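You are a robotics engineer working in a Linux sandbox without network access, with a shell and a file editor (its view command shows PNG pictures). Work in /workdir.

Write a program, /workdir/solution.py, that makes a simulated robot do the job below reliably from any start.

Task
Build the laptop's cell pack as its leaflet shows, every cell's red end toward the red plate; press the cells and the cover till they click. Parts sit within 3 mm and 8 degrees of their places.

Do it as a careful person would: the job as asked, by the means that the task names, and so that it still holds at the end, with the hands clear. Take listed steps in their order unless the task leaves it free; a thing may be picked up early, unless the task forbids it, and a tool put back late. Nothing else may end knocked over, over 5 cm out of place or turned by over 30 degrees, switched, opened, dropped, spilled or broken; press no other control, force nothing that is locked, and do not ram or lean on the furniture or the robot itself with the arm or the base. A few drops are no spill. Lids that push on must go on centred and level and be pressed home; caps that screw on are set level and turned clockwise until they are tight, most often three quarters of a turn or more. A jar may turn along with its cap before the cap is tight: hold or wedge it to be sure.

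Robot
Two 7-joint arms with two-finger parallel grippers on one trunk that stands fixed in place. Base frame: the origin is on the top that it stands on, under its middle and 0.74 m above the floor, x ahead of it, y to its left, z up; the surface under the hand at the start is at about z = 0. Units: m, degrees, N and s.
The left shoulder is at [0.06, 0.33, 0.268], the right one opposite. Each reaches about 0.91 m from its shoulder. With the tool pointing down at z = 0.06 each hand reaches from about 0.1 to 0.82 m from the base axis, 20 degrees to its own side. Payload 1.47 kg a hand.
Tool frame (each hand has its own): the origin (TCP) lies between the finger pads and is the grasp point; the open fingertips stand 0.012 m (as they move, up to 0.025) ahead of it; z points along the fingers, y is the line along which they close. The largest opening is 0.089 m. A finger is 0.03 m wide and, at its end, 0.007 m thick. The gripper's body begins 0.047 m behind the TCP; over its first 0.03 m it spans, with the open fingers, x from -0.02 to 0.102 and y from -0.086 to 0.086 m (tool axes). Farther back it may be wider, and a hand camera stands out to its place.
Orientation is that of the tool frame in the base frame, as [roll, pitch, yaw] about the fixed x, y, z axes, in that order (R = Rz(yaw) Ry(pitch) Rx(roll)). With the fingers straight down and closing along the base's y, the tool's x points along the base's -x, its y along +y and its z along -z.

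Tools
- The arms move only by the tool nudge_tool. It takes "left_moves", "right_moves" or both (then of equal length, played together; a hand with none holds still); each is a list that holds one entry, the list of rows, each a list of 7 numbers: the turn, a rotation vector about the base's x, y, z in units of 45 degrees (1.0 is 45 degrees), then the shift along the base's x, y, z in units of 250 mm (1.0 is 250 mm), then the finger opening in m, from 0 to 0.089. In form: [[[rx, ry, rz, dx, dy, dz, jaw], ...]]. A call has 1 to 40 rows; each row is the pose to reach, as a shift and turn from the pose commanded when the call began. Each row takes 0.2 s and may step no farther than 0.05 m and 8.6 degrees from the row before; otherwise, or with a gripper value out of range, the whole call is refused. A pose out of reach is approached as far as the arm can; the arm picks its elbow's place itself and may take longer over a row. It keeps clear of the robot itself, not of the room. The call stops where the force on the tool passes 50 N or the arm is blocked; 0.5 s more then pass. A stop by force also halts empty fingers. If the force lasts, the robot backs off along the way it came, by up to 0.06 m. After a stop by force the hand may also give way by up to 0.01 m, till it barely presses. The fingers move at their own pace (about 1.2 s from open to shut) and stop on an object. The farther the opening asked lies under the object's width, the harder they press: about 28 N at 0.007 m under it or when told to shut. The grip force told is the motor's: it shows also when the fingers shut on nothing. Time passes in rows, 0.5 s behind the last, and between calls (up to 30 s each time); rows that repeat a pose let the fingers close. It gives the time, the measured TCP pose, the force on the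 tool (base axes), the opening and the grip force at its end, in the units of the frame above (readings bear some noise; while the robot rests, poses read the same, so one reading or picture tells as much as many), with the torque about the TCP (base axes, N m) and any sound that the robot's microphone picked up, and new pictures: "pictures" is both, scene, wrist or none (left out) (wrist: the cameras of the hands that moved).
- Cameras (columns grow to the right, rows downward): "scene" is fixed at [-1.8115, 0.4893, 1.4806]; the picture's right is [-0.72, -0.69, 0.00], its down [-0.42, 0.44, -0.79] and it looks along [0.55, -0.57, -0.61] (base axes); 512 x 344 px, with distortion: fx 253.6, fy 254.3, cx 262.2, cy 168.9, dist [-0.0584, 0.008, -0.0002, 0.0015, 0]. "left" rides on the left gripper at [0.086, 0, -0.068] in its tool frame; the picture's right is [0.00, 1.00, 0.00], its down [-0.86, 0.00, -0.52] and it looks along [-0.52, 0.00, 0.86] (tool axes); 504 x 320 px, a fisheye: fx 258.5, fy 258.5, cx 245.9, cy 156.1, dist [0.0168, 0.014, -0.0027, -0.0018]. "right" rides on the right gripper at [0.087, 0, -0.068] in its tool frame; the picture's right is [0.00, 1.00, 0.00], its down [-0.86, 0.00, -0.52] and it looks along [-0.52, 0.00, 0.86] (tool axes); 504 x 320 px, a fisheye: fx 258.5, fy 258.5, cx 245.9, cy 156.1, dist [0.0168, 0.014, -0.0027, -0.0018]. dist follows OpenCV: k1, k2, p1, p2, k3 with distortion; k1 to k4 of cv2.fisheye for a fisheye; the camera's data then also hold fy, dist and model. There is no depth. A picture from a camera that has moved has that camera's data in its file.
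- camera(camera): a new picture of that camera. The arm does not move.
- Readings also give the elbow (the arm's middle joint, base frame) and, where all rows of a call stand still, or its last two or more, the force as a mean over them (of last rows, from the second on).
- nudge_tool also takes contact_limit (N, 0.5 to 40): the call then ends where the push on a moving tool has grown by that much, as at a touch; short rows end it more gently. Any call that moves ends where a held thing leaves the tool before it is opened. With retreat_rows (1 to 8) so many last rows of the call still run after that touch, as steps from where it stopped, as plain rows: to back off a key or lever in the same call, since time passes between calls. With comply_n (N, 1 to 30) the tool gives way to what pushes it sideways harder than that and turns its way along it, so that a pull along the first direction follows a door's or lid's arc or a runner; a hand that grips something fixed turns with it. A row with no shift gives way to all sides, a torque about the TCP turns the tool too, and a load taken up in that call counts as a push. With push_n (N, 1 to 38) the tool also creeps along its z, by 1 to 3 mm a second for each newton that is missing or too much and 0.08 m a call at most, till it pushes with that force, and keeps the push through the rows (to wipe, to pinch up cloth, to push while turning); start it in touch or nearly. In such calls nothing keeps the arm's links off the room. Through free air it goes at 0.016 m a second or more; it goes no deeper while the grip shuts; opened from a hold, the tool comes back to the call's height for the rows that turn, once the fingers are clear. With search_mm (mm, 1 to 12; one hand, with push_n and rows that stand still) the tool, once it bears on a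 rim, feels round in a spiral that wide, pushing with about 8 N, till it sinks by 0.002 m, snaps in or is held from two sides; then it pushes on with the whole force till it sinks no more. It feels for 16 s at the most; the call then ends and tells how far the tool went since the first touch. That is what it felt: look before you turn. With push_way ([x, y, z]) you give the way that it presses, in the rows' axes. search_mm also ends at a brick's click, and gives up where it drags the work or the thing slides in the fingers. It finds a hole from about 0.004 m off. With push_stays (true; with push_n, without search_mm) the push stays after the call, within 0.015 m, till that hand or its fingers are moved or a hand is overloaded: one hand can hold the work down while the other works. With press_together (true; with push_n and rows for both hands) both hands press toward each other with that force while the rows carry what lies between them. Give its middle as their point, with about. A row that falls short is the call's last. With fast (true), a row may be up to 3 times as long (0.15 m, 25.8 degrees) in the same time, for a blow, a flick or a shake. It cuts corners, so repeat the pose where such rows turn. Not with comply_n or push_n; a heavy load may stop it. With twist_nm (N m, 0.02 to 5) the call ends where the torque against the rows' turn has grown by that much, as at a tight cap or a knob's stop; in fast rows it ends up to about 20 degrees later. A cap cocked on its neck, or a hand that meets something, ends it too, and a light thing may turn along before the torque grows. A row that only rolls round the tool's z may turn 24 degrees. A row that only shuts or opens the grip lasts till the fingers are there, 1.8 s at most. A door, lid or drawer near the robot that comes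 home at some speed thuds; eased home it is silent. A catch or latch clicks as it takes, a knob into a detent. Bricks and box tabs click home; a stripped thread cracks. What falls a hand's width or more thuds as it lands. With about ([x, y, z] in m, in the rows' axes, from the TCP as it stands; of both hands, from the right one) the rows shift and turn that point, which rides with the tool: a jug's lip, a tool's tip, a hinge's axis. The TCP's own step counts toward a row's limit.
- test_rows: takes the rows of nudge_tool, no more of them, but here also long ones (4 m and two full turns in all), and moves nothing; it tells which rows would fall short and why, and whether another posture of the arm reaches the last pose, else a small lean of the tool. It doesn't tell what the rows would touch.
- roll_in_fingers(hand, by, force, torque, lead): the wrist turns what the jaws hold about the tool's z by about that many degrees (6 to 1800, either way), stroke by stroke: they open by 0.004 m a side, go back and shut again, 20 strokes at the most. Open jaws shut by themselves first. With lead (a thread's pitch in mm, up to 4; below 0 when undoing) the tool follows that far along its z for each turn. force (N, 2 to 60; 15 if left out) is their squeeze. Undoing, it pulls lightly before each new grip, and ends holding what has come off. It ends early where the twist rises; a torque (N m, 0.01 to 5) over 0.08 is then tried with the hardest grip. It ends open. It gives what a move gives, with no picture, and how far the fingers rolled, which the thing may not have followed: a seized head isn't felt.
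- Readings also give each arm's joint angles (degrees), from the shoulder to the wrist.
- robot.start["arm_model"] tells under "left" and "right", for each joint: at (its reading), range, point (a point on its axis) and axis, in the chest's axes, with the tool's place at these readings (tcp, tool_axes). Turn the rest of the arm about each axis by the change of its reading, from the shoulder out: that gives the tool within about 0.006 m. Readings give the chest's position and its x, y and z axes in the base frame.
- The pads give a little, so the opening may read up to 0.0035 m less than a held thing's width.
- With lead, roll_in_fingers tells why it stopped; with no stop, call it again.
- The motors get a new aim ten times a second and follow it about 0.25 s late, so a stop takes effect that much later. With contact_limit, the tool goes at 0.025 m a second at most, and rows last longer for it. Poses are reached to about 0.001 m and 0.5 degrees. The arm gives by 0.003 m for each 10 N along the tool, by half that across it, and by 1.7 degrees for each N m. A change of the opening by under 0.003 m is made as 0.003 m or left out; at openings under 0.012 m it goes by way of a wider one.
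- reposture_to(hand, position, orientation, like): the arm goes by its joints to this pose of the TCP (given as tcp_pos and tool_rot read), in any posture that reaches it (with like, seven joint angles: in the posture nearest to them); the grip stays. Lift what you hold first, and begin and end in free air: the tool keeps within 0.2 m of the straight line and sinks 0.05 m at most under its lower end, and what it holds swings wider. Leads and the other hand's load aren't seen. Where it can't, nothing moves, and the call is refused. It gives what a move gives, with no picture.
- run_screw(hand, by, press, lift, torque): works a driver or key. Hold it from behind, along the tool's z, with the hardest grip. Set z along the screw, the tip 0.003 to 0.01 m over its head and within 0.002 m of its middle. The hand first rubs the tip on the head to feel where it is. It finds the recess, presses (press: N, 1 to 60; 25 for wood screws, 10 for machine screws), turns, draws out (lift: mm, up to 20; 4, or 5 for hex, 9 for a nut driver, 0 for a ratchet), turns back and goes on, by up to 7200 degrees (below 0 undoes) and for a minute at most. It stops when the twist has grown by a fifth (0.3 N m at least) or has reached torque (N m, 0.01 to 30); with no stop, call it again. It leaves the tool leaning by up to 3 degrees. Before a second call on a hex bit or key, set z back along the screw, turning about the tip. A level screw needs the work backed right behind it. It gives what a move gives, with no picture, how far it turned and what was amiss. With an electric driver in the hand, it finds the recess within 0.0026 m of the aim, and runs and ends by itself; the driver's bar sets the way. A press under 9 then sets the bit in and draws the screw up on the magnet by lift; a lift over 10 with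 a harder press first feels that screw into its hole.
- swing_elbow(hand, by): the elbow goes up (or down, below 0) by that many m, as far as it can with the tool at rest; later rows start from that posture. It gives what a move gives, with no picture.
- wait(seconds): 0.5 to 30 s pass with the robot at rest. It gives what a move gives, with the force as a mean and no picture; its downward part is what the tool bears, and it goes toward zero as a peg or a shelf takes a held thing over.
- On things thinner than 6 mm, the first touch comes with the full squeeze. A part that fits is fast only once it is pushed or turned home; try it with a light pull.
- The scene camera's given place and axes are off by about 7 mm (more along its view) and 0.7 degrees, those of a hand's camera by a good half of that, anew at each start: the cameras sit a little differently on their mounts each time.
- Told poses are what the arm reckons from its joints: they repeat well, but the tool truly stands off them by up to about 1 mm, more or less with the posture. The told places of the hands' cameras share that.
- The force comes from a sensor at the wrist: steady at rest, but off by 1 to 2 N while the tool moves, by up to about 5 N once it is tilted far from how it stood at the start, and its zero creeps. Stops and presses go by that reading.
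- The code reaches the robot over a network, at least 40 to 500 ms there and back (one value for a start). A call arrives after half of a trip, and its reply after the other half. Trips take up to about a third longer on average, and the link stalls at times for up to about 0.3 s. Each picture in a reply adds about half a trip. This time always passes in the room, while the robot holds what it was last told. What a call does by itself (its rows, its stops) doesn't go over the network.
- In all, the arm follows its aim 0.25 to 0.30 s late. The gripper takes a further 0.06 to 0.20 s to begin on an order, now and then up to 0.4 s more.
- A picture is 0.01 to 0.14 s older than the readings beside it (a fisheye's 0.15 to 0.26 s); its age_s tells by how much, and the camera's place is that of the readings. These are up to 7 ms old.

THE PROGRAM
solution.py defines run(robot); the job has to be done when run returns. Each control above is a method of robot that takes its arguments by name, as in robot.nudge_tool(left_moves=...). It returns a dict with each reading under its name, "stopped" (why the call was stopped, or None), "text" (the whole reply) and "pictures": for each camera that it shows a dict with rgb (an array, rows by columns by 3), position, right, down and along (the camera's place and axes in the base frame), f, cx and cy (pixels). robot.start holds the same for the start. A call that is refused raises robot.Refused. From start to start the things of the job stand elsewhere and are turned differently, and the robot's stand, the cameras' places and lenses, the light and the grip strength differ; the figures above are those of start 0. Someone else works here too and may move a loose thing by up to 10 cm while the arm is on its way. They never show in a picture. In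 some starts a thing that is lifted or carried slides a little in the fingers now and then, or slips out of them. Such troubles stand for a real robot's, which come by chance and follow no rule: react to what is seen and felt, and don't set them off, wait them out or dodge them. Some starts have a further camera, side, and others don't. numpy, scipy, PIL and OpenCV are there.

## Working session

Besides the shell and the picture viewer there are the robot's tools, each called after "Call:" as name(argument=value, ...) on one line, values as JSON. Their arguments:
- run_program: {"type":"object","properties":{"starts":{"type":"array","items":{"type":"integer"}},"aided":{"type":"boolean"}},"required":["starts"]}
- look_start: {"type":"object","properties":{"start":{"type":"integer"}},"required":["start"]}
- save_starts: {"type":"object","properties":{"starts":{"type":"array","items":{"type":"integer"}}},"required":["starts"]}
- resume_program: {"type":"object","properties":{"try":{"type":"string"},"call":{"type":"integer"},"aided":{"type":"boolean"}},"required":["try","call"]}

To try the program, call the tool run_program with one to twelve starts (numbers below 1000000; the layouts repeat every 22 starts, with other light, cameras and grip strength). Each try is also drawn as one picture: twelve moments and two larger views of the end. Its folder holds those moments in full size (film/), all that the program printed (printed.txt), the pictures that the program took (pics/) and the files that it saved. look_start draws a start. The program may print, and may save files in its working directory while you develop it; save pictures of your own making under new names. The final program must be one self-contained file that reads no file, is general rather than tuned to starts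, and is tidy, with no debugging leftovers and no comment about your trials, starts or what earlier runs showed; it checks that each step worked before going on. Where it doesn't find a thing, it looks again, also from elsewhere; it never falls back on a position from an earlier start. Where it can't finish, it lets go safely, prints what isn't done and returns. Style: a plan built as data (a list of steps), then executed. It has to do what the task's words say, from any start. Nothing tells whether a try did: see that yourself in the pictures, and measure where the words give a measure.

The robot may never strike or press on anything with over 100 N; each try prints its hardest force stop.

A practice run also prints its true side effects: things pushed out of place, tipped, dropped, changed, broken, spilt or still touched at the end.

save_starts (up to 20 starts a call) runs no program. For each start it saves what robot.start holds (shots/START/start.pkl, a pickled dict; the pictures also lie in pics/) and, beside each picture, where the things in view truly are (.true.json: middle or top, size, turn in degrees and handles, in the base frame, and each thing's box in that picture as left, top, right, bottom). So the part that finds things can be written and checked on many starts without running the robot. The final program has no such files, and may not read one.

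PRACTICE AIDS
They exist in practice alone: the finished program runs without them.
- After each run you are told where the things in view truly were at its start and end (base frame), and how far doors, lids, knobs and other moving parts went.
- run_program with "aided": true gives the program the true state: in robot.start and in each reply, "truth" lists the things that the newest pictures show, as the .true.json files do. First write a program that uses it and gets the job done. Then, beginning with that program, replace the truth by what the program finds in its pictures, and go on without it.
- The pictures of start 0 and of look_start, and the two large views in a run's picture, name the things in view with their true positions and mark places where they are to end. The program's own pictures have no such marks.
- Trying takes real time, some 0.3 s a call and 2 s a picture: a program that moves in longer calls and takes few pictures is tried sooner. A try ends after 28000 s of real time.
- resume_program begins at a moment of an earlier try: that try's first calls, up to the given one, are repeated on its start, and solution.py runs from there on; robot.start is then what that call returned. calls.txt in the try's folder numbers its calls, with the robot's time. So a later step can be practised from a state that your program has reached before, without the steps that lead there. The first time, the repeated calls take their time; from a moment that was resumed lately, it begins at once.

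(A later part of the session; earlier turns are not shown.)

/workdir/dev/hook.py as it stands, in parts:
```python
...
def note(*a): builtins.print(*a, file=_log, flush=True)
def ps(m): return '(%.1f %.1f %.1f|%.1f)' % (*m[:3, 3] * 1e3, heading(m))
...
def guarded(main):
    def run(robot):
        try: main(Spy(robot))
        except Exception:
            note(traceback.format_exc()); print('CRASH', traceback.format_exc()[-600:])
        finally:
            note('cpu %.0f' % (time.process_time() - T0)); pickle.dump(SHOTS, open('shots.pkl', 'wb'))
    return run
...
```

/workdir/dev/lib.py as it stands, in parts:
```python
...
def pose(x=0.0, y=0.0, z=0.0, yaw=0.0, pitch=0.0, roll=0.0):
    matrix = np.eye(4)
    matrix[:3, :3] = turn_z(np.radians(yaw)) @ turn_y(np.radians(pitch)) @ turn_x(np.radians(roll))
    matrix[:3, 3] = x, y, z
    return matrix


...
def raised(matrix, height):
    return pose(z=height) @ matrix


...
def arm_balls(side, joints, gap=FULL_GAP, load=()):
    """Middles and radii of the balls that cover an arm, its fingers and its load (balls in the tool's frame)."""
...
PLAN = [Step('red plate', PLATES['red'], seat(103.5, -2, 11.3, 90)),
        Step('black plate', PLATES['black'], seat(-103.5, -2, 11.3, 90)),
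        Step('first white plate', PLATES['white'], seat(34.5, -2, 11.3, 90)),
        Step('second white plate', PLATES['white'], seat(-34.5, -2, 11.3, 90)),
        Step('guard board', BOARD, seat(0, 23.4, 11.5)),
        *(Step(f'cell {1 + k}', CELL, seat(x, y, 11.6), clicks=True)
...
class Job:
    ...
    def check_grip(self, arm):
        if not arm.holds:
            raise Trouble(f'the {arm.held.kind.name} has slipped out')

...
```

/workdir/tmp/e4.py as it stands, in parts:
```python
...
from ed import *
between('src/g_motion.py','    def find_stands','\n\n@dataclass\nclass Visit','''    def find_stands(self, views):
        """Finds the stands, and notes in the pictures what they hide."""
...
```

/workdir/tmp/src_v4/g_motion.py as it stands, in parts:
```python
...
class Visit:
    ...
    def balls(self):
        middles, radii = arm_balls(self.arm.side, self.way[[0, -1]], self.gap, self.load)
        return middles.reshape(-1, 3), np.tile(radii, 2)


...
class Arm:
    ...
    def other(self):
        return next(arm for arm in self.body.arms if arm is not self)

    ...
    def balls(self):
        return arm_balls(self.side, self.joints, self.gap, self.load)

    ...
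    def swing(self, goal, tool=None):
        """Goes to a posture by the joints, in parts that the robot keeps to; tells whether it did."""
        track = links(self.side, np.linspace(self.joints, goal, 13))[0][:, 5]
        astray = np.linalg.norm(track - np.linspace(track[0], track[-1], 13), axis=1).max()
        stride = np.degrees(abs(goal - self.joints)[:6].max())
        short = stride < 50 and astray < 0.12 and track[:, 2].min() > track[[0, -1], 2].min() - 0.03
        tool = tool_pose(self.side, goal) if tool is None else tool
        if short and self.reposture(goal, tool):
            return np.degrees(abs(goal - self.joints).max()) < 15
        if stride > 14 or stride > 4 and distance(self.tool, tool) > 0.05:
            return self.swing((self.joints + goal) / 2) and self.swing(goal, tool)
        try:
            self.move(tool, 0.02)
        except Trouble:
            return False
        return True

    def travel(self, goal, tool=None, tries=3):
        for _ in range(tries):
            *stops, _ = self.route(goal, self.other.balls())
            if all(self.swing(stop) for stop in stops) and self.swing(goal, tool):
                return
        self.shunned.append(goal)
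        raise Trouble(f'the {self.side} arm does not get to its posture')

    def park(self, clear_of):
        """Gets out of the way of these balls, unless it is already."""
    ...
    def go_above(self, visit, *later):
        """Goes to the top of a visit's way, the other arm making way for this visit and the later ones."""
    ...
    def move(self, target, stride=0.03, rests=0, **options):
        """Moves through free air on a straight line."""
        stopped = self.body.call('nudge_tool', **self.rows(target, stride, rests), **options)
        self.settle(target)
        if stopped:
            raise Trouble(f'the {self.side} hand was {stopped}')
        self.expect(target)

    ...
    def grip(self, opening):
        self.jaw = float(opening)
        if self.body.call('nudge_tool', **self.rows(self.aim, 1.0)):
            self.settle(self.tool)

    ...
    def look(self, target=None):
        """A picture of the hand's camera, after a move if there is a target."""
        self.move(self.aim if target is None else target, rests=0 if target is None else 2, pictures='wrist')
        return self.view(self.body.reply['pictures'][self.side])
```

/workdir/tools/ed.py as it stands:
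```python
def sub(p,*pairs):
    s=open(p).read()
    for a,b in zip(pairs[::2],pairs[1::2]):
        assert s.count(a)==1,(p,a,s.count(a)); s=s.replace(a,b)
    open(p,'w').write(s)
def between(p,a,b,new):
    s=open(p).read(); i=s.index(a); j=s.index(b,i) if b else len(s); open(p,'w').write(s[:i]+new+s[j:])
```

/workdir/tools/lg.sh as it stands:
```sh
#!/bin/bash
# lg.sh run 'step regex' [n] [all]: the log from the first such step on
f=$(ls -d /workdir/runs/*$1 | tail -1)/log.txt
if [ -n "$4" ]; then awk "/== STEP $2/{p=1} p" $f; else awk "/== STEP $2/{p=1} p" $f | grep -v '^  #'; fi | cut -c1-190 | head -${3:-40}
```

```bash
cd /workdir; tools/lg.sh 042_start7 'guard' 140 all | sed -n 18,120p | cut -c1-260
```

```text
   strays [29, 30, 31] 0.71 m0.98 (457.0 -253.6 0.9|77.6) t90 
  #71 t1730 rep r J[  8   2   3 141   0  37  54] off 16 -> [ 457.3 -253.9   84.5] g88.7 F[ 0.  -0.5  0.8]  
  #72 t1732 rep r J[  8   2   3 141   0  37  54] off 16 -> [ 457.5 -253.9   85. ] g88.7 F[ 0.2 -0.6  0.8]  
  #73 t1733 rep r J[  8   2   3 141   0  37  54] off 16 -> [ 457.5 -253.9   85. ] g88.7 F[ 0.2 -0.6  0.6]  
!! TROUBLE in travel : the right arm does not get to its posture
  #74 t1735 rep r J[  9  -1   5 143 -11  40  13] off 6 -> [ 440.6 -250.3   93.1] g88.7 F[0.9 0.2 0.7]  
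  #75 t1736 rep r J[  7   2   3 141   0  37  -7] off 15 -> [ 457.4 -254.1   85.5] g88.7 F[ 0.4 -0.5  0.9]  
  #76 t1737 rep r J[  7   0   3 144   1  36  -5] off 10 -> [ 450.5 -259.7   85.4] g88.7 F[ 0.3 -0.2  0.9]  
  #77 t1739 rep r J[  7   2   4 142   0  37  -7] off 15 -> [ 456.8 -253.9   84.3] g88.7 F[ 0.1 -0.6  0.9]  
  #78 t1740 rep r J[  9   1   5 144  -1  32  -9] off 11 -> [ 452.  -235.3   78.2] g88.7 F[ 0.1 -0.5  0.3]  
  #79 t1741 rep r J[  7   2   4 142   0  37  -6] off 15 -> [ 457.2 -254.    85.1] g88.7 F[ 0.1 -0.4  0.1]  
!! TROUBLE in travel : the right arm does not get to its posture
  #80 t1743 rep r J[ 10   1   6 145   0  38  22] off 13 -> [ 418.6 -229.9   68.1] g88.7 F[ 0.3 -0.3  0.4]  
  #81 t1744 rep r J[  8   2   3 141   0  37  23] off 16 -> [ 457.8 -253.7   85.5] g88.7 F[0.1 0.  0.4]  
  #82 t1746 rep r J[  8   2   3 143   0  40  28] off 11 -> [ 432.  -254.8   74. ] g88.7 F[ 0.5 -0.3  0.7]  
  #83 t1747 rep r J[  8   2   3 142   0  37  23] off 16 -> [ 457.  -253.6   85.6] g88.7 F[0.1 0.  0.7]  
  #84 t1748 rep r J[  9  -2   4 145  -1  35  32] off 11 -> [ 445.7 -245.1   92.7] g88.7 F[ 0.3 -0.4  0.4]  
  #85 t1749 rep r J[  8   2   3 142  -1  37  24] off 16 -> [ 457.3 -253.8   84.6] g88.7 F[ 0.2 -0.3  0.6]  
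!! TROUBLE in travel : the right arm does not get to its posture
  #86 t1753 rep r J[  12   -3    5  147    1   36 -121] off 14 -> [ 420.5 -220.4   85. ] g88.7 F[0.3 0.  0.9]  
  #87 t1754 nud r d[0. 0. 0.] r0.0 n1 PIC32 -> [ 420.4 -220.2   84.9] g88.7 F[0.3 0.  0.8]  
   strays [29, 30, 31, 32] 0.67 m0.96 (457.0 -253.6 0.7|77.6) t90 | 0.15 m0.55 (449.7 -286.9 1.0|77.6) t90 
   track board rack True (421.9 -252.8 0.0|78.3) p-0.0 ERR[0.1 0.1 0.0|179.3] tilt0 1.00
!! stray guard board lying (457.0 -253.6 1.0|-102.4) t0 raw z0.7 ERR[ 0.  -0.6  0. ] tilt90
 shove
  #88 t1764 rep r J[  3  -3   0 145   0  38 -75] off 2 -> [ 443.6 -315.8   95.1] g88.7 F[ 0.  -0.5  0.5]  
  #89 t1766 nud r d[0. 0. 0.] r0.0 n1 -> [ 443.6 -315.6   94.8] g0.0 F[ 0.  -0.5  0.6]  
  #90 t1767 nud r d[  0.   0. -50.] r0.0 n2 -> [ 443.5 -315.2   45.1] g0.0 F[ 0.1 -0.2  0.6]  
  #91 t1771 nud r d[  0.   0. -23.] r0.0 n16 lim2 -> [ 444.  -315.5   24.3] g0.0 F[ 0.4 -0.1  0.9]  STOP stopped in row 16 (right hand): the force on the tool changed by as much as was asked
  #92 t1772 nud r d[ 0.   0.  -0.6] r0.0 n3 -> [ 444.  -315.5   24.3] g0.0 F[-0.9 -0.1  3.7]  
  #93 t1776 nud r d[ 9.65 43.95  0.  ] r0.0 n12 lim18 -> [ 453.  -271.8   24.6] g0.0 F[-1.1 -3.2  5.2]  
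  #94 t1777 nud r d[ 0.   0.  75.4] r0.0 n3 -> [ 452.9 -271.3   99.3] g0.0 F[-0.2 -0.4  0.3]  
 recover
  #95 t1779 rep r J[  15   -6    8  140    1   47 -116] off 1 -> [ 429.  -176.   140.9] g0.0 F[ 0.2 -0.1  0.8]  
  #96 t1781 nud r d[0. 0. 0.] r0.0 n1 -> [ 429.1 -176.6  140.3] g88.7 F[0.3 0.  1. ]  
  #97 t1782 nud r d[0. 0. 0.] r0.0 n1 PIC33 -> [ 429.1 -176.6  140.3] g88.7 F[0.2 0.  0.9]  
  #98 t1785 rep r J[ 11  -2   5 134   0  47 -92] off 20 -> [ 466.2 -210.1  140.3] g88.7 F[ 0.5 -0.3  0.5]  
  #99 t1786 rep r J[ 11  -2   5 134   0  47 -92] off 20 -> [ 466.2 -210.1  140.3] g88.7 F[ 0.5 -0.3  0.5]  
  #100 t1787 rep r J[ 11  -2   5 134   0  47 -92] off 20 -> [ 466.2 -210.1  140.3] g88.7 F[ 0.5 -0.2  0.6]  
!! TROUBLE in travel : the right arm does not get to its posture
  #101 t1789 rep r J[ 14  -1   9 134   0  47 -85] off 23 -> [ 450.7 -161.3  140.3] g88.7 F[0.6 0.1 0.6]  
  #102 t1790 rep r J[ 14  -1   9 134   0  47 -85] off 24 -> [ 450.8 -161.7  140.3] g88.7 F[0.5 0.  0.6]  
  #103 t1792 rep r J[ 14  -1   9 134   0  47 -85] off 24 -> [ 450.7 -161.7  140.3] g88.7 F[ 0.6 -0.1  0.7]  
!! TROUBLE in travel : the right arm does not get to its posture
  #104 t1794 rep r J[ 10  -2   6 135   1  47 -32] off 19 -> [ 466.1 -210.   140.3] g88.7 F[-0.1 -0.1  0.9]  
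  #105 t1795 rep r J[ 10  -2   6 135   1  47 -32] off 19 -> [ 465.8 -209.4  140.1] g88.7 F[ 0.  -0.1  0.8]  
  #106 t1797 rep r J[ 10  -2   6 135   1  47 -32] off 19 -> [ 465.8 -209.4  140.1] g88.7 F[ 0.  -0.1  0.8]  
!! TROUBLE in travel : the right arm does not get to its posture
  #107 t1800 rep r J[ 32  -2 -16 135  -1  47  60] off 16 -> [ 465.9 -209.2  140.1] g88.7 F[0.2 0.  0.5]  
  #108 t1801 rep r J[ 32  -2 -16 135  -1  47  59] off 16 -> [ 465.9 -209.1  140.1] g88.7 F[ 0.1 -0.1  0.7]  
  #109 t1802 rep r J[ 32  -2 -16 135  -1  47  59] off 16 -> [ 465.9 -209.1  140.1] g88.7 F[ 0.1 -0.2  0.6]  
!! TROUBLE in travel : the right arm does not get to its posture
  #110 t1804 rep r J[ 32  -2 -16 135   0  47  -1] off 16 -> [ 465.8 -209.1  139.8] g88.7 F[0.2 0.2 0.9]  
  #111 t1805 rep r J[ 32  -2 -16 135   0  47   0] off 16 -> [ 465.8 -209.1  139.9] g88.7 F[0.3 0.2 0.8]  
  #112 t1807 rep r J[ 32  -2 -16 135   0  47   0] off 16 -> [ 465.8 -209.1  139.9] g88.7 F[0.3 0.1 1. ]  
!! TROUBLE in travel : the right arm does not get to its posture
  #113 t1808 rep r J[ 31  -2 -15 135  -1  47  30] off 17 -> [ 465.8 -209.   139.7] g88.7 F[ 0.2 -0.4  1. ]  
  #114 t1810 rep r J[ 31  -2 -15 135  -1  47  29] off 17 -> [ 465.9 -209.1  139.8] g88.7 F[ 0.5 -0.5  0.9]  
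  #115 t1811 rep r J[ 31  -2 -15 135  -1  47  29] off 17 -> [ 465.9 -209.1  139.8] g88.7 F[ 0.3 -0.5  1. ]  
!! TROUBLE in travel : the right arm does not get to its posture
   strays [33] 0.62 m0.94 (466.1 -210.1 1.0|77.2) t90 | 0.25 m0.68 (468.6 -189.2 5.0|77.2) t90 | 0.05 m0.31 (451.6 -221.4 22.0|76.9) t90 
  #116 t1813 rep r J[ 31   5 -14 138   2  38  58] off 2 -> [ 466.  -209.9   85.1] g88.7 F[-0.1  0.1  0.8]  
  #117 t1814 nud r d[0. 0. 0.] r0.0 n1 PIC34 -> [ 465.9 -210.    84.9] g88.7 F[ 0.4 -0.1  0.9]  
  #118 t1816 rep r J[ 30   2 -13 136   0  41  34] off 4 -> [ 468.9 -208.2  106.6] g88.7 F[0.4 0.  0.9]  
  #119 t1820 rep r J[  20    5   -4  137    1   38 -151] off 9 -> [ 466.4 -209.4   85. ] g88.7 F[ 0.5 -0.2  1.1]  
  #120 t1821 nud r d[0. 0. 0.] r0.0 n1 PIC35 -> [ 466.4 -209.5   85. ] g88.7 F[ 0.3 -0.4  1.1]  
   strays [33, 34, 35] 0.62 m0.94 (466.0 -209.8 1.2|77.0) t90 | 0.16 m0.57 (473.0 -179.5 1.2|77.1) t90 | 0.12 m0.51 (466.7 -187.8 8.3|76.9) t27 
   track board rack True (421.9 -252.4 0.0|78.1) p-0.0 ERR[0.6 0.3 0.0|179.1] tilt0 0.97
!! stray guard board lying (466.0 -209.8 1.0|-103.0) t0 raw z1.2 ERR[0.01 0.19 0.  ] tilt90
!! TROUBLE in fetch : the guard board could not be taken where it was
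  #121 t1823 nud r d[ 0.  0. 15.] r0.0 n1 -> [ 466.2 -209.5  101. ] g88.7 F[ 0.1 -0.5  0.5]  
== STEP guard board cpu 42
 take guard board (466.0 -209.8 1.0|-103.0) right grasp (-14.3 0.0 26.7|-180.0) lean -15 0 open 26 cost 3.2 3.1 []
  #122 t1830 rep r J[ 24  10   0 127 -15  53 -43] off 1 -> [ 468.8 -195.3   97.5] g88.7 F[ 0.5 -0.1  0.8]  
  #123 t1832 nud r d[0. 0. 0.] r0.0 n1 -> [ 468.7 -195.4   97.5] g25.6 F[ 0.5 -0.1  0.7]  
  #124 t1833 nud r d[0. 0. 0.] r0.0 n1 PIC36 -> [ 468.7 -195.4   97.5] g25.6 F[ 0.5 -0.3  0.9]  
   track guard board True (466.3 -209.7 1.0|-102.8) p0.0 ERR[-0.3 0.2 -0.0|0.2] tilt90 0.98
  #125 t1835 nud r d[  0.25   0.09 -38.04] r0.1 n4 PIC37 -> [ 469.6 -195.8   59.6] g25.6 F[0.5 0.  0.6]  
   track guard board True (466.3 -209.9 0.9|-102.9) p0.0 ERR[-0.2 0.3 -0.1|0.1] tilt90 0.98
  #126 t1836 nud r d[  0.05  -0.19 -12.06] r0.1 n1 -> [ 469.3 -195.1   47.6] g25.6 F[0.4 0.  0.7]  
  #127 t1840 nud r d[  0.    -0.13 -22.  ] r0.0 n15 lim2 -> [ 469.8 -195.3   29.5] g25.6 F[0.2 0.1 0.9]  STOP stopped in row 14 (right hand): the force on the tool changed by as much as was 
  #128 t1842 nud r d[ 0.   0.  -5.4] r0.0 n5 -> [ 470.2 -195.3   29.3] g26.5 F[-3.3 -1.6 12.4]  
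  #129 t1843 nud r d[0. 0. 0.] r0.0 n1 -> [ 469.2 -193.2   28.8] g16.7 F[-3.8  0.3 12.6]  
  #130 t1844 nud r d[-0.6  2.1 19.7] r0.3 n4 -> [ 469.2 -193.5   43.5] g16.7 F[0.4 0.1 0.9]  
  #131 t1846 nud r d[ 0.33 -2.73 53.77] r0.2 n2 -> [ 468.4 -196.2   97.2] g16.7 F[0.6 0.5 0.8]  
!! leeway 0.005
 lay_down
  #132 t1849 rep r J[ 53   8  30 130 -15  57 -25] off 1 -> [140.1  60.8  98.7] g16.7 F[ 0.3 -0.2  1. ]  
  #133 t1850 nud r d[  1.24  -0.15 -45.  ] r0.0 n2 -> [142.6  60.2  54.6] g16.7 F[0.  0.  0.9]  
  #134 t1854 nud r d[  0.     0.   -27.01] r0.0 n10 lim3 -> [143.2  60.3  28.9] g16.7 F[ 0.7 -0.1  1.5]  STOP stopped in row 10 (right hand): the force on the tool changed by as much as was 
  #135 t1855 nud r d[0. 0. 0.] r0.0 n1 -> [143.3  60.3  28.8] g27.5 F[0.5 0.  1.2]  
  #136 t1857 nud r d[ 0.  0. 20.] r0.0 n4 -> [143.1  60.   49. ] g27.5 F[0.5 0.1 0.7]  
  #137 t1858 nud r d[-1.16 -0.35 49.99] r0.1 n2 -> [141.7  59.1  99.1] g27.5 F[ 0.5 -0.3  0.9]  
 recover
  #138 t1860 rep r J[  49  -10   27  142    6   47 -106] off 1 -> [151.   45.2 140.5] g27.5 F[0.2 0.  0.5]  
  #139 t1862 nud r d[0. 0. 0.] r0.0 n1 -> [151.   45.1 140.3] g88.7 F[ 0.2 -0.1  0.6]  
  #140 t1863 nud r d[0. 0. 0.] r0.0 n1 PIC38 -> [151.   45.1 140.3] g88.7 F[0.2 0.1 0.5]  
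  #141 t1865 rep r J[ 50 -10  26 142   6  47 -76] off 1 -> [151.5  45.7 140.1] g88.7 F[0.6 0.  0.7]  
  #142 t1866 nud r d[0. 0. 0.] r0.0 n1 PIC39 -> [151.2  45.3 140. ] g88.7 F[ 0.7 -0.1  1.1]  
  #143 t1869 rep r J[ 50 -10  26 142   6  47  14] off 0 -> [151.2  45.4 140.6] g88.7 F[ 0.2 -0.2  1. ]  
  #144 t1870 nud r d[0. 0. 0.] r0.0 n1 PIC40 -> [151.1  45.4 140.6] g88.7 F[ 0.3 -0.1  1. ]  
   strays [38, 39, 40] 0.72 m0.99 (151.7 46.8 0.8|-61.5) t90 | 0.17 m0.60 (137.0 73.9 0.8|-61.5) t90 | 0.15 m0.57 (168.1 16.5 0.8|-61.5) t90 
  #145 t1875 rep r J[  65   -1   12  145    0   37 -102] off 18 -> [151.3  46.6  85. ] g88.7 F[ 0.  -0.3  1.1]  
```

```bash
cd /workdir; cat runs/0[3-4]*/log.txt | grep REFUSED | sed 's/^#[0-9]* //' | sed 's/[-0-9.]\+/N/g' | cut -c1-250 | sort | uniq -c | sort -rn | head; grep -c 'does not get to its' runs/03[01]*/log.txt
```

```text
      4 reposture_to REFUSED it found no way there; nothing moved [ N  N  N N N N  N]
      3 reposture_to REFUSED it found no way there; nothing moved [ N N N N  N N N]
      3 reposture_to REFUSED it found no way there; nothing moved [ N N N N  N N  N]
      3 reposture_to REFUSED it found no way there; nothing moved [ N  N N N  N  N N]
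      3 reposture_to REFUSED it found no way there; nothing moved [ N  N   N N N N  N]
      3 reposture_to REFUSED it found no way there; nothing moved [ N   N  N  N  N  N N]
      3 reposture_to REFUSED it found no way there; nothing moved [  N  N  N  N  N  N N]
      3 reposture_to REFUSED it found no way there; nothing moved [  N   N N  N  N  N   N]
      3 reposture_to REFUSED it found no way there; nothing moved [  N   N   N  N  N  N N]
      2 reposture_to REFUSED it found no way there; nothing moved [ N N N N N N  N]
runs/030_start1/log.txt:1
runs/030_start11/log.txt:0
runs/030_start12/log.txt:0
runs/030_start2/log.txt:1
runs/030_start6/log.txt:0
runs/030_start9/log.txt:0
runs/031_start14/log.txt:0
runs/031_start15/log.txt:0
runs/031_start16/log.txt:0
runs/031_start24/log.txt:0
runs/031_start28/log.txt:0
runs/031_start34/log.txt:0
```

```bash
cd /workdir; cat dev/exp12.py; grep -h 'has slipped\|slipped out' runs/*/log.txt | sed 's/^!! STOP [0-9]*//' | sort | uniq -c | sort -rn | head -20; grep -l 'cover has slipped' runs/*/printed.txt; cat src/f_finding.py
```

```text
# drops each thin part once on purpose
_insert = Job.insert; DROPPED = set(); RNG = [None]
def insert(self, arm, put, seating):
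    if TAG[0] in DROPPED or arm.held.kind not in THIN: return _insert(self, arm, put, seating)
    DROPPED.add(TAG[0]); rng = RNG[0]; mode = rng.integers(4)
    if mode in (1, 3):
        arm.other.park(put.balls())
        f = rng.uniform(.1, .7) if mode == 1 else rng.uniform(.7, .95)
        arm.travel(arm.joints + f * (put.way[-1] - arm.joints))
    elif mode == 2: arm.go_above(put)
    arm.move(raised(arm.aim, -rng.uniform(0, .035) * (mode in (0, 2))) @ pose(*rng.uniform(-.004, .004, 2), 0, 0, *rng.uniform(-9, 9, 2)))
    note('!! DROP', TAG[0], mode, ps(arm.tool)); arm.grip(.013); arm.grip(0.0); self.check_grip(arm)
Job.insert = insert
_run = run
def main(robot):
    RNG[0] = np.random.default_rng(SEED + int(abs(robot.start['left_tcp_pos'][0]) * 1e5)); del PLAN[5:]
    _run(robot)
SEED = 2
run = guarded(main)
     17 !! TROUBLE in advance : the white plate has slipped out
     12 !! TROUBLE in advance : the red plate has slipped out
     11 !! TROUBLE in advance : the black plate has slipped out
      9 !! TROUBLE in advance : the guard board has slipped out
      2 !! TROUBLE in upend : the guard board has slipped out
      1 !! TROUBLE in lay_down : the guard board has slipped out
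      1 !! TROUBLE in insert : the white plate has slipped out
# ---------------------------------------------------------------- finding things

PITCH = 3 * MM
TABLE_GRID = lattice(np.arange(-0.06, 0.9, PITCH), np.arange(-0.9, 1.1, PITCH))


def overhead(views, level, steepest=1.3):
    """A grid of points at a level above the table, and maps of the colours seen there (a half where unseen)."""
    eyes = np.array([view.camera[:3, 3] for view in views])
    low, high = (eyes[:, :2] - steepest * eyes[:, 2:]).min(0), (eyes[:, :2] + steepest * eyes[:, 2:]).max(0)
    rows, columns = (slice(*np.searchsorted(line, [low[k], high[k]]))
                     for k, line in enumerate((TABLE_GRID[:, 0, 0], TABLE_GRID[0, :, 1])))
    points = TABLE_GRID[rows, columns] + [0, 0, level]
    total, maps = np.full(points.shape[:2], 1e-6, np.float32), {}
    for view, eye in zip(views, eyes):
        slant = np.linalg.norm(points[..., :2] - eye[:2], axis=-1) / eye[2]
        weight = np.float32((slant < steepest) * view.shows(points, 2) / (1 + slant ** 2) ** 3)
        pixels = view.pixels(points)
        total += weight
        for colour, image in view.classes.items():
            maps[colour] = maps.get(colour, 0.5e-6) + weight * sample(image, pixels)
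    return points, {colour: cv2.GaussianBlur(each / total, (0, 0), 0.7) for colour, each in maps.items()}, total > 1e-5


def spot(views, kind, least=0.3, steepest=1.3):
    """The places where the colours match a kind's pattern, with their scores; the best first."""
    points, maps, seen = overhead(views, kind.level * MM, steepest)
    pad = int(max(kind.size) * MM / 2 / PITCH) + 10
    maps = {colour: cv2.copyMakeBorder(each, *[pad] * 4, cv2.BORDER_CONSTANT, value=0.5) for colour, each in maps.items()}
    best, yaws = np.zeros(seen.shape, np.float32), np.zeros(seen.shape)
    for yaw in kind.yaws:
        score = np.ones_like(best)
        for colour, wanted, xs, ys in kind.pattern:
            shifts = np.rint(carried(pose(yaw=yaw), box(xs, ys, [0]))[:, :2] / PITCH).astype(int) + pad
            share = sum(maps[colour][i:i + seen.shape[0], j:j + seen.shape[1]] for i, j in shifts) / len(shifts)
            score *= share if wanted else 1 - 0.8 * share
        yaws[score > best] = yaw
        best = np.maximum(best, score)
    best *= seen
    found = []
    while best.max(initial=0) > least and len(found) < 12:
        peak = np.unravel_index(best.argmax(), best.shape)
        place = pose(*points[peak][:2], kind.height, yaws[peak])
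        found.append((float(best[peak]), place))
        best[(abs(carried(inverse(place), points)[..., :2]) < np.array(kind.size[:2]) * MM * [0.6, 0.8]).all(-1)] = 0
    return found


def shown_on(view, colour, grid, covers, unseen):
    """A map of a colour over a grid of points on the table, with another value where these covers hide them."""
    masked = copy(view)
    masked.covers = view.covers + covers
    return np.where(masked.shows(grid), sample(view.classes[colour], view.pixels(grid)), unseen).astype(np.float32)


def colour_cue(view, kind, grid, covers):
    """Where a picture has a thin part's colour, and a function that scores poses of the part by how much of that they
    cover. What is hidden, or lies in a patch too wide for the part, counts next to nothing."""
    colour = 'pale' if kind.paint == 'white' else kind.paint
    gains = shown_on(view, colour, grid, covers, 0.27) - 0.3
    patches = gains > 0 if colour == 'black' else sample(view.classes[colour], view.pixels(grid)) > 0.3
    wide = cv2.morphologyEx(np.uint8(patches), cv2.MORPH_OPEN, np.ones((20, 20), np.uint8))
    gains[cv2.dilate(wide, np.ones((5, 5), np.uint8)) > 0] = gains[[0, -1]] = gains[:, [0, -1]] = -0.03
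    gains = cv2.GaussianBlur(gains, (0, 0), 0.6)
    along = np.linspace(-0.45, 0.45, 9) * kind.size[0]
    border = np.vstack([box(along, [0], (-7, 7)), box(along[[0, -1]], [0], (-2.5, 2.5))])

    def score(cells, facing):
        return np.sqrt(facing @ (kind.size[1] / np.array(kind.size))) * sample(gains, cells(border)).mean(1)

    return gains > 0.2, score


def strip_cue(view, kind, grid, covers):
    """The like for the black plate by its strip, which is lighter than the plate all round it."""
    dim = shown_on(view, 'dim', grid, [], 0.5)
    rims = np.vstack([box((-20, -11, 0, 11, 20), [0], (-7, 7)), box((-19, 19), [0], [0]), box([0], [0], (-4.5, 4.5))])
    discs = np.vstack([box((-13, -9.2, 9.2, 13), [0], (-1.8, 1.8)), box((-3, 3), [0], [0])])

    def score(cells, facing):
        contrast = np.sort(sample(dim, cells(rims)))[:, :3].mean(1) - np.sort(sample(dim, cells(discs)))[:, -3:].mean(1)
        return facing[:, 1] * np.maximum(contrast, -0.05)

    holes = cv2.morphologyEx(dim, cv2.MORPH_BLACKHAT, np.ones((9, 9), np.uint8))
    return cv2.morphologyEx(holes, cv2.MORPH_OPEN, np.ones((3, 3), np.uint8)) > 0.25, score


def strewn(views, kind, cue, middle, reach, covers, ground, random):
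    """Poses near a point in which a thin part, standing or not, suits a cue in all pictures, with their scores; the
    best first. The covers are the things of like colour; the ground tells how high the part may lie at any points."""
    pitch, size = 1.5 * MM, np.array(kind.size) * MM
    grid = lattice(*(np.arange(each - reach - 0.05, each + reach + 0.05, pitch) for each in middle[:2]))
    eyes = [view.camera[:3, 3] for view in views]
    hints, scorers = zip(*(cue(view, kind, grid, covers) for view in views))
    seeds = np.vstack([grid[hint] + (eye - grid[hint]) * 9 * MM / eye[2] for eye, hint in zip(eyes, hints)])
    seeds = seeds[(abs(seeds - middle)[:, :2] < reach).all(1)]
    if not len(seeds):
        return []

    def posed(states):
        places = np.tile(np.eye(4), (len(states), 1, 1))
        places[:, :3, :3] = turn_z(states[:, 3]) @ turn_y(states[:, 4]) @ turn_x(states[:, 5])
        places[:, :2, 3] = states[:, :2]
        places[:, 2, 3] = abs(places[:, 2, :3]) @ size / 2 + np.clip(states[:, 2], 0, ground(places[:, :3, 3]))
        return places

    def scores(states):
        places, total = posed(states), 0
        axes, middles = places[:, :3, :3], places[:, :3, 3]
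        for eye, score in zip(eyes, scorers):
            def cells(probes):
                points = middles[:, None] + probes @ axes.transpose(0, 2, 1)
                behind = eye + (points - eye) * eye[2] / (eye[2] - points[..., 2:])
                return (behind - grid[0, 0])[..., 1::-1] / pitch

            total += score(cells, abs(np.einsum('ni,nij->nj', unit(eye - middles), axes)))
        return total / len(views)

    states = random.uniform([-0.004, -0.004, -0.02, -1.6, -0.1, -1.6], [0.004, 0.004, 0.022, 1.6, 0.1, 1.6], (20000, 6))
    along = turn_z(states[:, 3])[:, :2, 0] * random.uniform(-0.012, 0.012, (len(states), 1))
    states[:, :2] += random.choice(seeds[:, :2], len(states)) + along
    for kept, scale in zip((600, 300, 120, 60, 30, 24, 24, 24, 24), np.geomspace(1.2, 0.15, 9)):
        states = states[np.argsort(-scores(states))]
        groups = np.c_[states[:, :2] // (0.1 / np.sqrt(kept)), abs(states[:, 5]) > 0.8]
        states, count = states[np.sort(np.unique(groups, axis=0, return_index=True)[1])[:kept]], 25 + 2400 // kept
        steps = random.normal(0, scale, (len(states), count, 6)) * [0.004, 0.004, 0.004, 0.12, 0.08, 0.3]
        trials = states[:, None] + steps * (random.random(steps.shape) < 0.6) * (np.arange(count) > 0)[:, None]
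        states = trials[np.arange(len(states)), scores(trials.reshape(-1, 6)).reshape(-1, count).argmax(1)]
    return sorted(zip(scores(states), posed(states)), key=lambda each: -each[0])
```

```bash
cd /workdir; for d in runs/0[2-3]*; do if ! grep -q DROP $d/log.txt 2>/dev/null; then awk -v d=$d '/== STEP/{s=$3" "$4} /!! STOP/ && !/force on the tool/{print d, s, substr($0,1,150)} /CHANGED/{print d, s, substr($0,1,70)} /slipped/{print d, s, $0}' $d/log.txt 2>/dev/null; fi; done | head -50; ls runs | tr '\n' ' '
```

```text
runs/021_start5 second white !! STOP 110 stopped in row 11 (left hand): the held thing left the tool; the commanded pose is now the measured one
runs/021_start5 second white !! TROUBLE in insert : the white plate has slipped out
runs/022_start17  !! STOP 110 stopped in row 12 (left hand): the arm was blocked (forearm on something outside); the commanded pose is now the measured one
runs/022_start17  !! STOP 116 stopped in row 12 (left hand): the arm was blocked (forearm on something outside); the commanded pose is now the measured one
runs/022_start17  !! STOP 122 stopped in row 12 (left hand): the arm was blocked (forearm on something outside); the commanded pose is now the measured one
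runs/022_start17  !! STOP 128 stopped in row 12 (left hand): the arm was blocked (forearm on something outside); the commanded pose is now the measured one
runs/022_start17  !! STOP 134 stopped in row 12 (left hand): the arm was blocked (forearm on something outside); the commanded pose is now the measured one
runs/022_start17  !! STOP 140 stopped in row 12 (left hand): the arm was blocked (forearm on something outside); the commanded pose is now the measured one
runs/022_start17  !! STOP 146 stopped in row 12 (left hand): the arm was blocked (forearm on something outside); the commanded pose is now the measured one
runs/022_start17  !! STOP 160 stopped in row 13 (left hand): the arm was blocked; the commanded pose is now the measured one
runs/022_start17  !! STOP 168 stopped in row 14 (left hand): the arm was blocked (upper arm on something outside); the commanded pose is now the measured one
runs/022_start17  !! STOP 174 stopped in row 14 (left hand): the arm was blocked (upper arm on something outside); the commanded pose is now the measured one
runs/022_start17  !! STOP 180 stopped in row 14 (left hand): the arm was blocked (upper arm on something outside); the commanded pose is now the measured one
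runs/022_start17  !! STOP 186 stopped in row 14 (left hand): the arm was blocked (upper arm on something outside); the commanded pose is now the measured one
runs/022_start17  !! STOP 192 stopped in row 13 (left hand): the arm was blocked; the commanded pose is now the measured one
runs/023_start3  !! STOP 2 stopped in row 1 (right hand): it sank and bears again, or is held from two sides; the commanded pose is now the measured one
runs/026_start5 cell 3 !! STOP 235 stopped in row 4 (right hand): the held thing left the tool; the commanded pose is now the measured one
runs/030_start1 cell 2 !! STOP 195 stopped (right hand): the held thing left the tool; the commanded pose is now the measured one
runs/030_start1 cell 6 !! STOP 319 stopped in row 2 (left hand): the held thing left the tool; the commanded pose is now the measured one
runs/030_start1 cover cpu    hold cover CHANGED [0.1 0.0 -4.5|p0.2 y-0.0] 0.86/194 0.73/194 0.85
runs/030_start12 cell 2 !! STOP 219 stopped in row 2 (left hand): the held thing left the tool; the commanded pose is now the measured one
runs/030_start9 cell 2    hold cell CHANGED [-0.3 0.0 0.7|p1.3 y-0.0] 0.80/51 0.98/51
runs/030_start9 cell 4 !! STOP 269 stopped in row 2 (left hand): the held thing left the tool; the commanded pose is now the measured one
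runs/030_start9 cell 5 !! STOP 313 stopped in row 4 (right hand): the held thing left the tool; the commanded pose is now the measured one
runs/031_start15 red plate !! STOP 54 stopped (left hand): the held thing left the tool; the commanded pose is now the measured one
runs/031_start16 black plate !! STOP 79 stopped in row 3 (right hand): the held thing left the tool; the commanded pose is now the measured one
runs/031_start24 cell 5 !! STOP 403 stopped in row 2 (left hand): the held thing left the tool; the commanded pose is now the measured one
runs/031_start34 second white !! STOP 121 stopped (left hand): the held thing left the tool; the commanded pose is now the measured one
runs/035_start21  !! STOP 9 stopped in row 3 (right hand): the held thing left the tool; the commanded pose is now the measured one
runs/035_start21  !! STOP 22 stopped in row 1 (right hand): the held thing left the tool; the commanded pose is now the measured one
runs/035_start21  !! STOP 39 stopped in row 1 (right hand): the held thing left the tool; the commanded pose is now the measured one
runs/036_start21  !! STOP 11 stopped in row 1 (right hand): the held thing left the tool; the commanded pose is now the measured one
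runs/036_start21  !! STOP 21 stopped in row 2 (right hand): the held thing left the tool; the commanded pose is now the measured one
runs/036_start21  !! STOP 37 stopped in row 1 (right hand): the held thing left the tool; the commanded pose is now the measured one
runs/036_start21  !! STOP 50 stopped in row 1 (right hand): the held thing left the tool; the commanded pose is now the measured one
runs/036_start21  !! STOP 99 stopped in row 1 (right hand): the held thing left the tool; the commanded pose is now the measured one
runs/036_start21  !! STOP 165 stopped in row 1 (right hand): the held thing left the tool; the commanded pose is now the measured one
003_start1 004_start0 005_start2 006_start11 006_start17 006_start19 007_start19 008_start18 009_start17 010_start17 011_start17 012_start17 013_start17 014_start0 014_start4 015_start10 015_start12 015_start14 015_start16 015_start19 015_start2 015_start20 015_start6 015_start7 015_start9 016_start17 017_start17 018_start17 019_start0 019_start17 019_start2 020_start17 020_start2 021_start0 021_start10 021_start2 021_start3 021_start4 021_start5 021_start7 021_start8 022_start17 023_start3 024_start3 025_start3 026_start0 026_start10 026_start13 026_start2 026_start4 026_start5 026_start6 026_start7 027_start2 028_start2 029_start2 030_start1 030_start11 030_start12 030_start2 030_start6 030_start9 031_start14 031_start15 031_start16 031_start24 031_start28 031_start34 032_start15 033_start12 033_start18 033_start19 033_start20 033_start21 033_start3 033_start5 033_start7 034_start18 034_start19 034_start20 034_start21 035_start21 036_start21 037_start18 037_start19 037_start20 037_start21 038_start18 038_start19 038_start3 038_start7 039_start7 040_start7 041_start7 042_start7 
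```

```bash
cd /workdir; cat > tmp/e1.py <<'EOF'
import sys; sys.path.insert(0,'tools')
from ed import *
sub('src/g_motion.py','''            return np.degrees(abs(goal - self.joints).max()) < 15
''','''            middles = arm_balls(self.side, np.array([goal, self.joints]))[0]
            return np.linalg.norm(middles[0] - middles[1], axis=1).max() < 0.045
''')
EOF
python3 tmp/e1.py
cat > dev/exp16.py <<'EOF'
# drops the cover a few times on purpose
_insert = Job.insert; COUNT = [0]; RNG = [None]
def insert(self, arm, put, seating):
    if COUNT[0] >= 4: return _insert(self, arm, put, seating)
    rng = RNG[0]; mode = (COUNT[0] + SEED) % 4; COUNT[0] += 1
    if mode in (1, 3):
        arm.other.park(put.balls())
        f = rng.uniform(.1, .7) if mode == 1 else rng.uniform(.7, .95)
        arm.travel(arm.joints + f * (put.way[-1] - arm.joints))
    elif mode == 2: arm.go_above(put)
    arm.move(raised(arm.aim, -rng.uniform(0, .035) * (mode in (0, 2))) @ pose(*rng.uniform(-.006, .006, 2), 0, 0, *rng.uniform(-12, 12, 2)))
    note('!! DROP', TAG[0], mode, ps(arm.tool)); arm.grip(.066); arm.grip(0.047)
    t = [t for t in arm.look().truth if 'cover' in t['name']]
    note('!! truly', t and (np.round(np.array(t[0]['centre']) * 1e3), t[0]['yaw'], t[0]['tilt']))
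    self.check_grip(arm)
Job.insert = insert
_run = run
def main(robot):
    RNG[0] = np.random.default_rng(SEED + int(abs(robot.start['left_tcp_pos'][0]) * 1e5)); del PLAN[:-1]
    _run(robot)
SEED = 0
run = guarded(main)
EOF
tools/build.sh dev dev/exp16.py
```

```text
(no output)
```

Call:
run_program(starts=[18,20,3,7], aided=true)

```text
start 18: the program ran to its end; ended at 667 s after 396 calls; force stops 0; side effects: none; picture: runs/043_start18/film.png
truly, at the start (base frame, m): lower battery shell middle [0.262, 0.33, 0.006], turned -90.0 degrees; black contact plate middle [0.404, 0.523, 0.014], turned -71.0 degrees; white contact plate middle [0.378, 0.599, 0.014], turned -71.0 degrees; white contact plate middle [0.417, 0.485, 0.014], turned -71.0 degrees; red contact plate middle [0.391, 0.561, 0.014], turned -71.0 degrees; green guard board middle [0.365, 0.103, 0.014], turned -99.0 degrees; green lithium cell middle [0.316, 0.718, 0.009], turned -26.0 degrees; green lithium cell middle [0.174, 0.589, 0.009], turned 50.0 degrees; green lithium cell middle [0.438, 0.395, 0.009], turned 10.0 degrees; green lithium cell middle [0.446, 0.193, 0.009], turned 51.0 degrees; green lithium cell middle [0.173, 0.331, 0.009], turned 66.0 degrees; green lithium cell middle [0.131, 0.005, 0.009], turned -39.0 degrees; battery cover middle [0.352, 0.328, 0.01], turned -91.0 degrees; pink plate rack middle [0.398, 0.542, 0.006], turned -71.0 degrees; battery leaflet middle [0.641, 0.34, 0.133], turned -78.0 degrees; pink cell rest middle [0.258, 0.55, 0.004], turned -90.0 degrees
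truly, at the end (base frame, m): lower battery shell middle [0.265, 0.33, 0.006], turned -91.0 degrees; black contact plate middle [0.404, 0.523, 0.014], turned -71.0 degrees; white contact plate middle [0.378, 0.599, 0.014], turned -71.0 degrees; white contact plate middle [0.417, 0.485, 0.014], turned -71.0 degrees; red contact plate middle [0.391, 0.561, 0.014], turned -71.0 degrees; green guard board middle [0.365, 0.103, 0.014], turned -99.0 degrees; green lithium cell middle [0.316, 0.718, 0.009], turned -26.0 degrees; green lithium cell middle [0.174, 0.589, 0.009], turned 50.0 degrees; green lithium cell middle [0.438, 0.395, 0.009], turned 10.0 degrees; green lithium cell middle [0.446, 0.193, 0.009], turned 51.0 degrees; green lithium cell middle [0.174, 0.331, 0.009], turned 78.0 degrees; green lithium cell middle [0.131, 0.005, 0.009], turned -39.0 degrees; battery cover middle [0.222, 0.339, 0.016], turned -97.0 degrees
cover: the cover has slipped out
cover: the cover has slipped out
cover: the cover has slipped out
cover: the cover has moved
cover: the fingers do not get down beside the cover
cover: the fingers do not get down beside the cover
cover: the fingers do not get down beside the cover
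cover: the fingers do not get down beside the cover
cover: the fingers do not get down beside the cover
cover: the fingers do not get down beside the cover
cover: the fingers do not get down beside the cover
cover: the fingers do not get down beside the cover
cover: the fingers do not get down beside the cover
cover: the fingers do not get down beside the cover
cover: the fingers do not get down beside the cover
cover: the fingers do not get down beside the cover
cover: the fingers do not get down beside the cover
cover: the fingers do not get down beside the cover
cover: the fingers do not get down beside the cover
cover: the fingers do not get down beside the cover
cover: the fingers do not get down beside the cover
cover: the fingers do not get down beside the cover
cover: the fingers do not get down beside the cover
cover: the fingers do not get down beside the cover
cover: the fingers do not get down beside the cover
cover: the fingers do not get down beside the cover
cover: the fingers do not get down beside the cover
cover: the fingers do not get down beside the cover
cover: the fingers do not get down beside the cover
cover: the fingers do not get down beside the cover
Not done: cover

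start 20: the program ran to its end; ended at 297 s after 169 calls; force stops 1, the hardest at 50 N; side effects: none; picture: runs/043_start20/film.png
truly, at the start (base frame, m): lower battery shell middle [0.212, -0.088, 0.006], turned -108.0 degrees; black contact plate middle [0.432, 0.139, 0.014], turned -88.0 degrees; white contact plate middle [0.429, 0.219, 0.014], turned -88.0 degrees; white contact plate middle [0.433, 0.099, 0.014], turned -88.0 degrees; red contact plate middle [0.431, 0.179, 0.014], turned -88.0 degrees; green guard board middle [0.356, -0.285, 0.014], turned -90.0 degrees; green lithium cell middle [0.524, 0.262, 0.009], turned 139.0 degrees; green lithium cell middle [0.444, -0.042, 0.009], turned 68.0 degrees; green lithium cell middle [0.263, 0.059, 0.009], turned 23.0 degrees; green lithium cell middle [0.072, -0.206, 0.009], turned 13.0 degrees; green lithium cell middle [0.457, -0.228, 0.009], turned -31.0 degrees; green lithium cell middle [0.461, -0.135, 0.009], turned -58.0 degrees; battery cover middle [0.359, -0.055, 0.01], turned -81.0 degrees; battery leaflet middle [0.636, -0.11, 0.133], turned -94.0 degrees; pink board rack middle [0.356, -0.285, 0.006], turned -90.0 degrees; pink plate rack middle [0.431, 0.159, 0.006], turned -88.0 degrees
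truly, at the end (base frame, m): lower battery shell middle [0.21, -0.087, 0.006], turned -107.0 degrees; green guard board middle [0.356, -0.285, 0.014], turned -90.0 degrees; green lithium cell middle [0.444, -0.042, 0.009], turned 68.0 degrees; green lithium cell middle [0.263, 0.059, 0.009], turned 23.0 degrees; green lithium cell middle [0.072, -0.206, 0.009], turned 13.0 degrees; green lithium cell middle [0.457, -0.228, 0.009], turned -31.0 degrees; green lithium cell middle [0.461, -0.135, 0.009], turned -58.0 degrees; battery cover middle [0.21, -0.087, 0.015], turned -107.0 degrees; letter d keycap middle [0.271, -0.506, 0.006], turned -70.0 degrees; letter c keycap middle [0.322, -0.506, 0.006], turned -96.0 degrees; enter keycap middle [0.369, -0.563, 0.006], turned -84.0 degrees; seven keycap middle [0.22, -0.506, 0.006], turned -170.0 degrees; letter m keycap middle [0.274, -0.452, 0.006], turned -105.0 degrees; letter y keycap middle [0.326, -0.452, 0.006], turned 80.0 degrees; pink plate rack middle [0.431, 0.159, 0.006], turned -88.0 degrees; letter r keycap middle [0.222, -0.452, 0.006], turned -78.0 degrees
cover: the cover has slipped out
cover: the cover has slipped out
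cover: the cover has slipped out
cover: the cover has slipped out
cover: the cover does not lie in its seat
The pack is built.

start 3: the program ran to its end; ended at 380 s after 176 calls; force stops 0; side effects: none; picture: runs/043_start3/film.png
truly, at the start (base frame, m): lower battery shell middle [0.164, 0.032, 0.006], turned -114.0 degrees; black contact plate middle [0.373, 0.241, 0.014], turned -71.0 degrees; white contact plate middle [0.348, 0.317, 0.014], turned -71.0 degrees; white contact plate middle [0.386, 0.203, 0.014], turned -71.0 degrees; red contact plate middle [0.361, 0.279, 0.014], turned -71.0 degrees; green guard board middle [0.427, -0.135, 0.014], turned -90.0 degrees; green lithium cell middle [0.232, 0.372, 0.009], turned -26.0 degrees; green lithium cell middle [0.493, 0.265, 0.009], turned 88.0 degrees; green lithium cell middle [0.436, 0.004, 0.009], turned -153.0 degrees; green lithium cell middle [0.154, -0.186, 0.009], turned 16.0 degrees; green lithium cell middle [0.421, -0.312, 0.009], turned -95.0 degrees; green lithium cell middle [0.35, -0.202, 0.009], turned -20.0 degrees; battery cover middle [0.311, 0.039, 0.01], turned -88.0 degrees; battery leaflet middle [0.612, -0.089, 0.133], turned -94.0 degrees; pink plate rack middle [0.367, 0.26, 0.006], turned -71.0 degrees; pink board rack middle [0.427, -0.135, 0.006], turned -90.0 degrees
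truly, at the end (base frame, m): lower battery shell middle [0.162, 0.032, 0.006], turned -113.0 degrees; black contact plate middle [0.373, 0.241, 0.014], turned -71.0 degrees; white contact plate middle [0.348, 0.317, 0.014], turned -71.0 degrees; white contact plate middle [0.386, 0.203, 0.014], turned -71.0 degrees; red contact plate middle [0.361, 0.279, 0.014], turned -71.0 degrees; green guard board middle [0.427, -0.135, 0.014], turned -90.0 degrees; green lithium cell middle [0.232, 0.372, 0.009], turned -26.0 degrees; green lithium cell middle [0.493, 0.265, 0.009], turned 88.0 degrees; green lithium cell middle [0.436, 0.004, 0.009], turned -153.0 degrees; green lithium cell middle [0.154, -0.186, 0.009], turned 16.0 degrees; green lithium cell middle [0.421, -0.312, 0.009], turned -95.0 degrees; green lithium cell middle [0.35, -0.202, 0.009], turned -20.0 degrees; battery cover middle [0.162, 0.032, 0.015], turned -113.0 degrees; letter y keycap middle [0.326, -0.352, 0.006], turned 80.0 degrees; pink cell rest middle [0.258, -0.19, 0.004], turned -90.0 degrees; pink board rack middle [0.427, -0.135, 0.006], turned -90.0 degrees
cover: the cover has slipped out
cover: the cover has slipped out
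cover: the cover has slipped out
cover: the cover is not between the fingers
cover: the cover has slipped out
The pack is built.

start 7: the program ran to its end; ended at 2452 s after 1173 calls; force stops 0; side effects: none; picture: runs/043_start7/film.png
truly, at the start (base frame, m): lower battery shell middle [0.292, -0.088, 0.006], turned -62.0 degrees; black contact plate middle [0.353, 0.15, 0.014], turned -87.0 degrees; white contact plate middle [0.348, 0.23, 0.014], turned -87.0 degrees; white contact plate middle [0.355, 0.11, 0.014], turned -87.0 degrees; red contact plate middle [0.35, 0.19, 0.014], turned -87.0 degrees; green guard board middle [0.42, -0.252, 0.014], turned -102.0 degrees; green lithium cell middle [0.149, 0.232, 0.009], turned -88.0 degrees; green lithium cell middle [0.438, 0.219, 0.009], turned 99.0 degrees; green lithium cell middle [0.091, -0.045, 0.009], turned -140.0 degrees; green lithium cell middle [0.163, -0.135, 0.009], turned -64.0 degrees; green lithium cell middle [0.411, -0.378, 0.009], turned -29.0 degrees; green lithium cell middle [0.148, -0.244, 0.009], turned 94.0 degrees; battery cover middle [0.437, -0.041, 0.01], turned 89.0 degrees; pink board rack middle [0.42, -0.252, 0.006], turned -102.0 degrees; battery leaflet middle [0.618, -0.088, 0.133], turned -97.0 degrees; pink plate rack middle [0.351, 0.17, 0.006], turned -87.0 degrees
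truly, at the end (base frame, m): lower battery shell middle [0.298, -0.08, 0.006], turned -57.0 degrees; black contact plate middle [0.353, 0.15, 0.014], turned -87.0 degrees; white contact plate middle [0.348, 0.23, 0.014], turned -87.0 degrees; white contact plate middle [0.355, 0.11, 0.014], turned -87.0 degrees; red contact plate middle [0.35, 0.19, 0.014], turned -87.0 degrees; green guard board middle [0.42, -0.252, 0.014], turned -102.0 degrees; green lithium cell middle [0.149, 0.232, 0.009], turned -88.0 degrees; green lithium cell middle [0.438, 0.219, 0.009], turned 99.0 degrees; green lithium cell middle [0.091, -0.045, 0.009], turned -140.0 degrees; green lithium cell middle [0.163, -0.135, 0.009], turned -64.0 degrees; green lithium cell middle [0.411, -0.378, 0.009], turned -29.0 degrees; green lithium cell middle [0.148, -0.244, 0.009], turned 94.0 degrees; battery cover middle [0.233, -0.133, 0.014], turned -57.0 degrees; seven keycap middle [0.22, -0.506, 0.006], turned -170.0 degrees; letter r keycap middle [0.222, -0.452, 0.006], turned -78.0 degrees; letter d keycap middle [0.271, -0.506, 0.006], turned -70.0 degrees
cover: the cover has slipped out
cover: the cover has slipped out
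cover: the cover has slipped out
cover: the cover does not lie in its seat
cover: the cover is not where it was
cover: the cover is not where it was
cover: the cover is not where it was
cover: the cover is not where it was
cover: the cover is not where it was
cover: the cover is not where it was
cover: the cover is not where it was
cover: the cover is not where it was
cover: the cover is not where it was
cover: the cover is not where it was
cover: the cover is not where it was
cover: the cover is not where it was
cover: the cover is not where it was
cover: the cover is not where it was
cover: the cover is not where it was
cover: the cover is not where it was
cover: the cover is not where it was
cover: the cover is not where it was
cover: the cover is not where it was
cover: the cover is not where it was
cover: the cover is not where it was
cover: the cover is not where it was
cover: the cover is not where it was
cover: the cover is not where it was
cover: the cover is not where it was
cover: the cover is not where it was
Not done: cover
```

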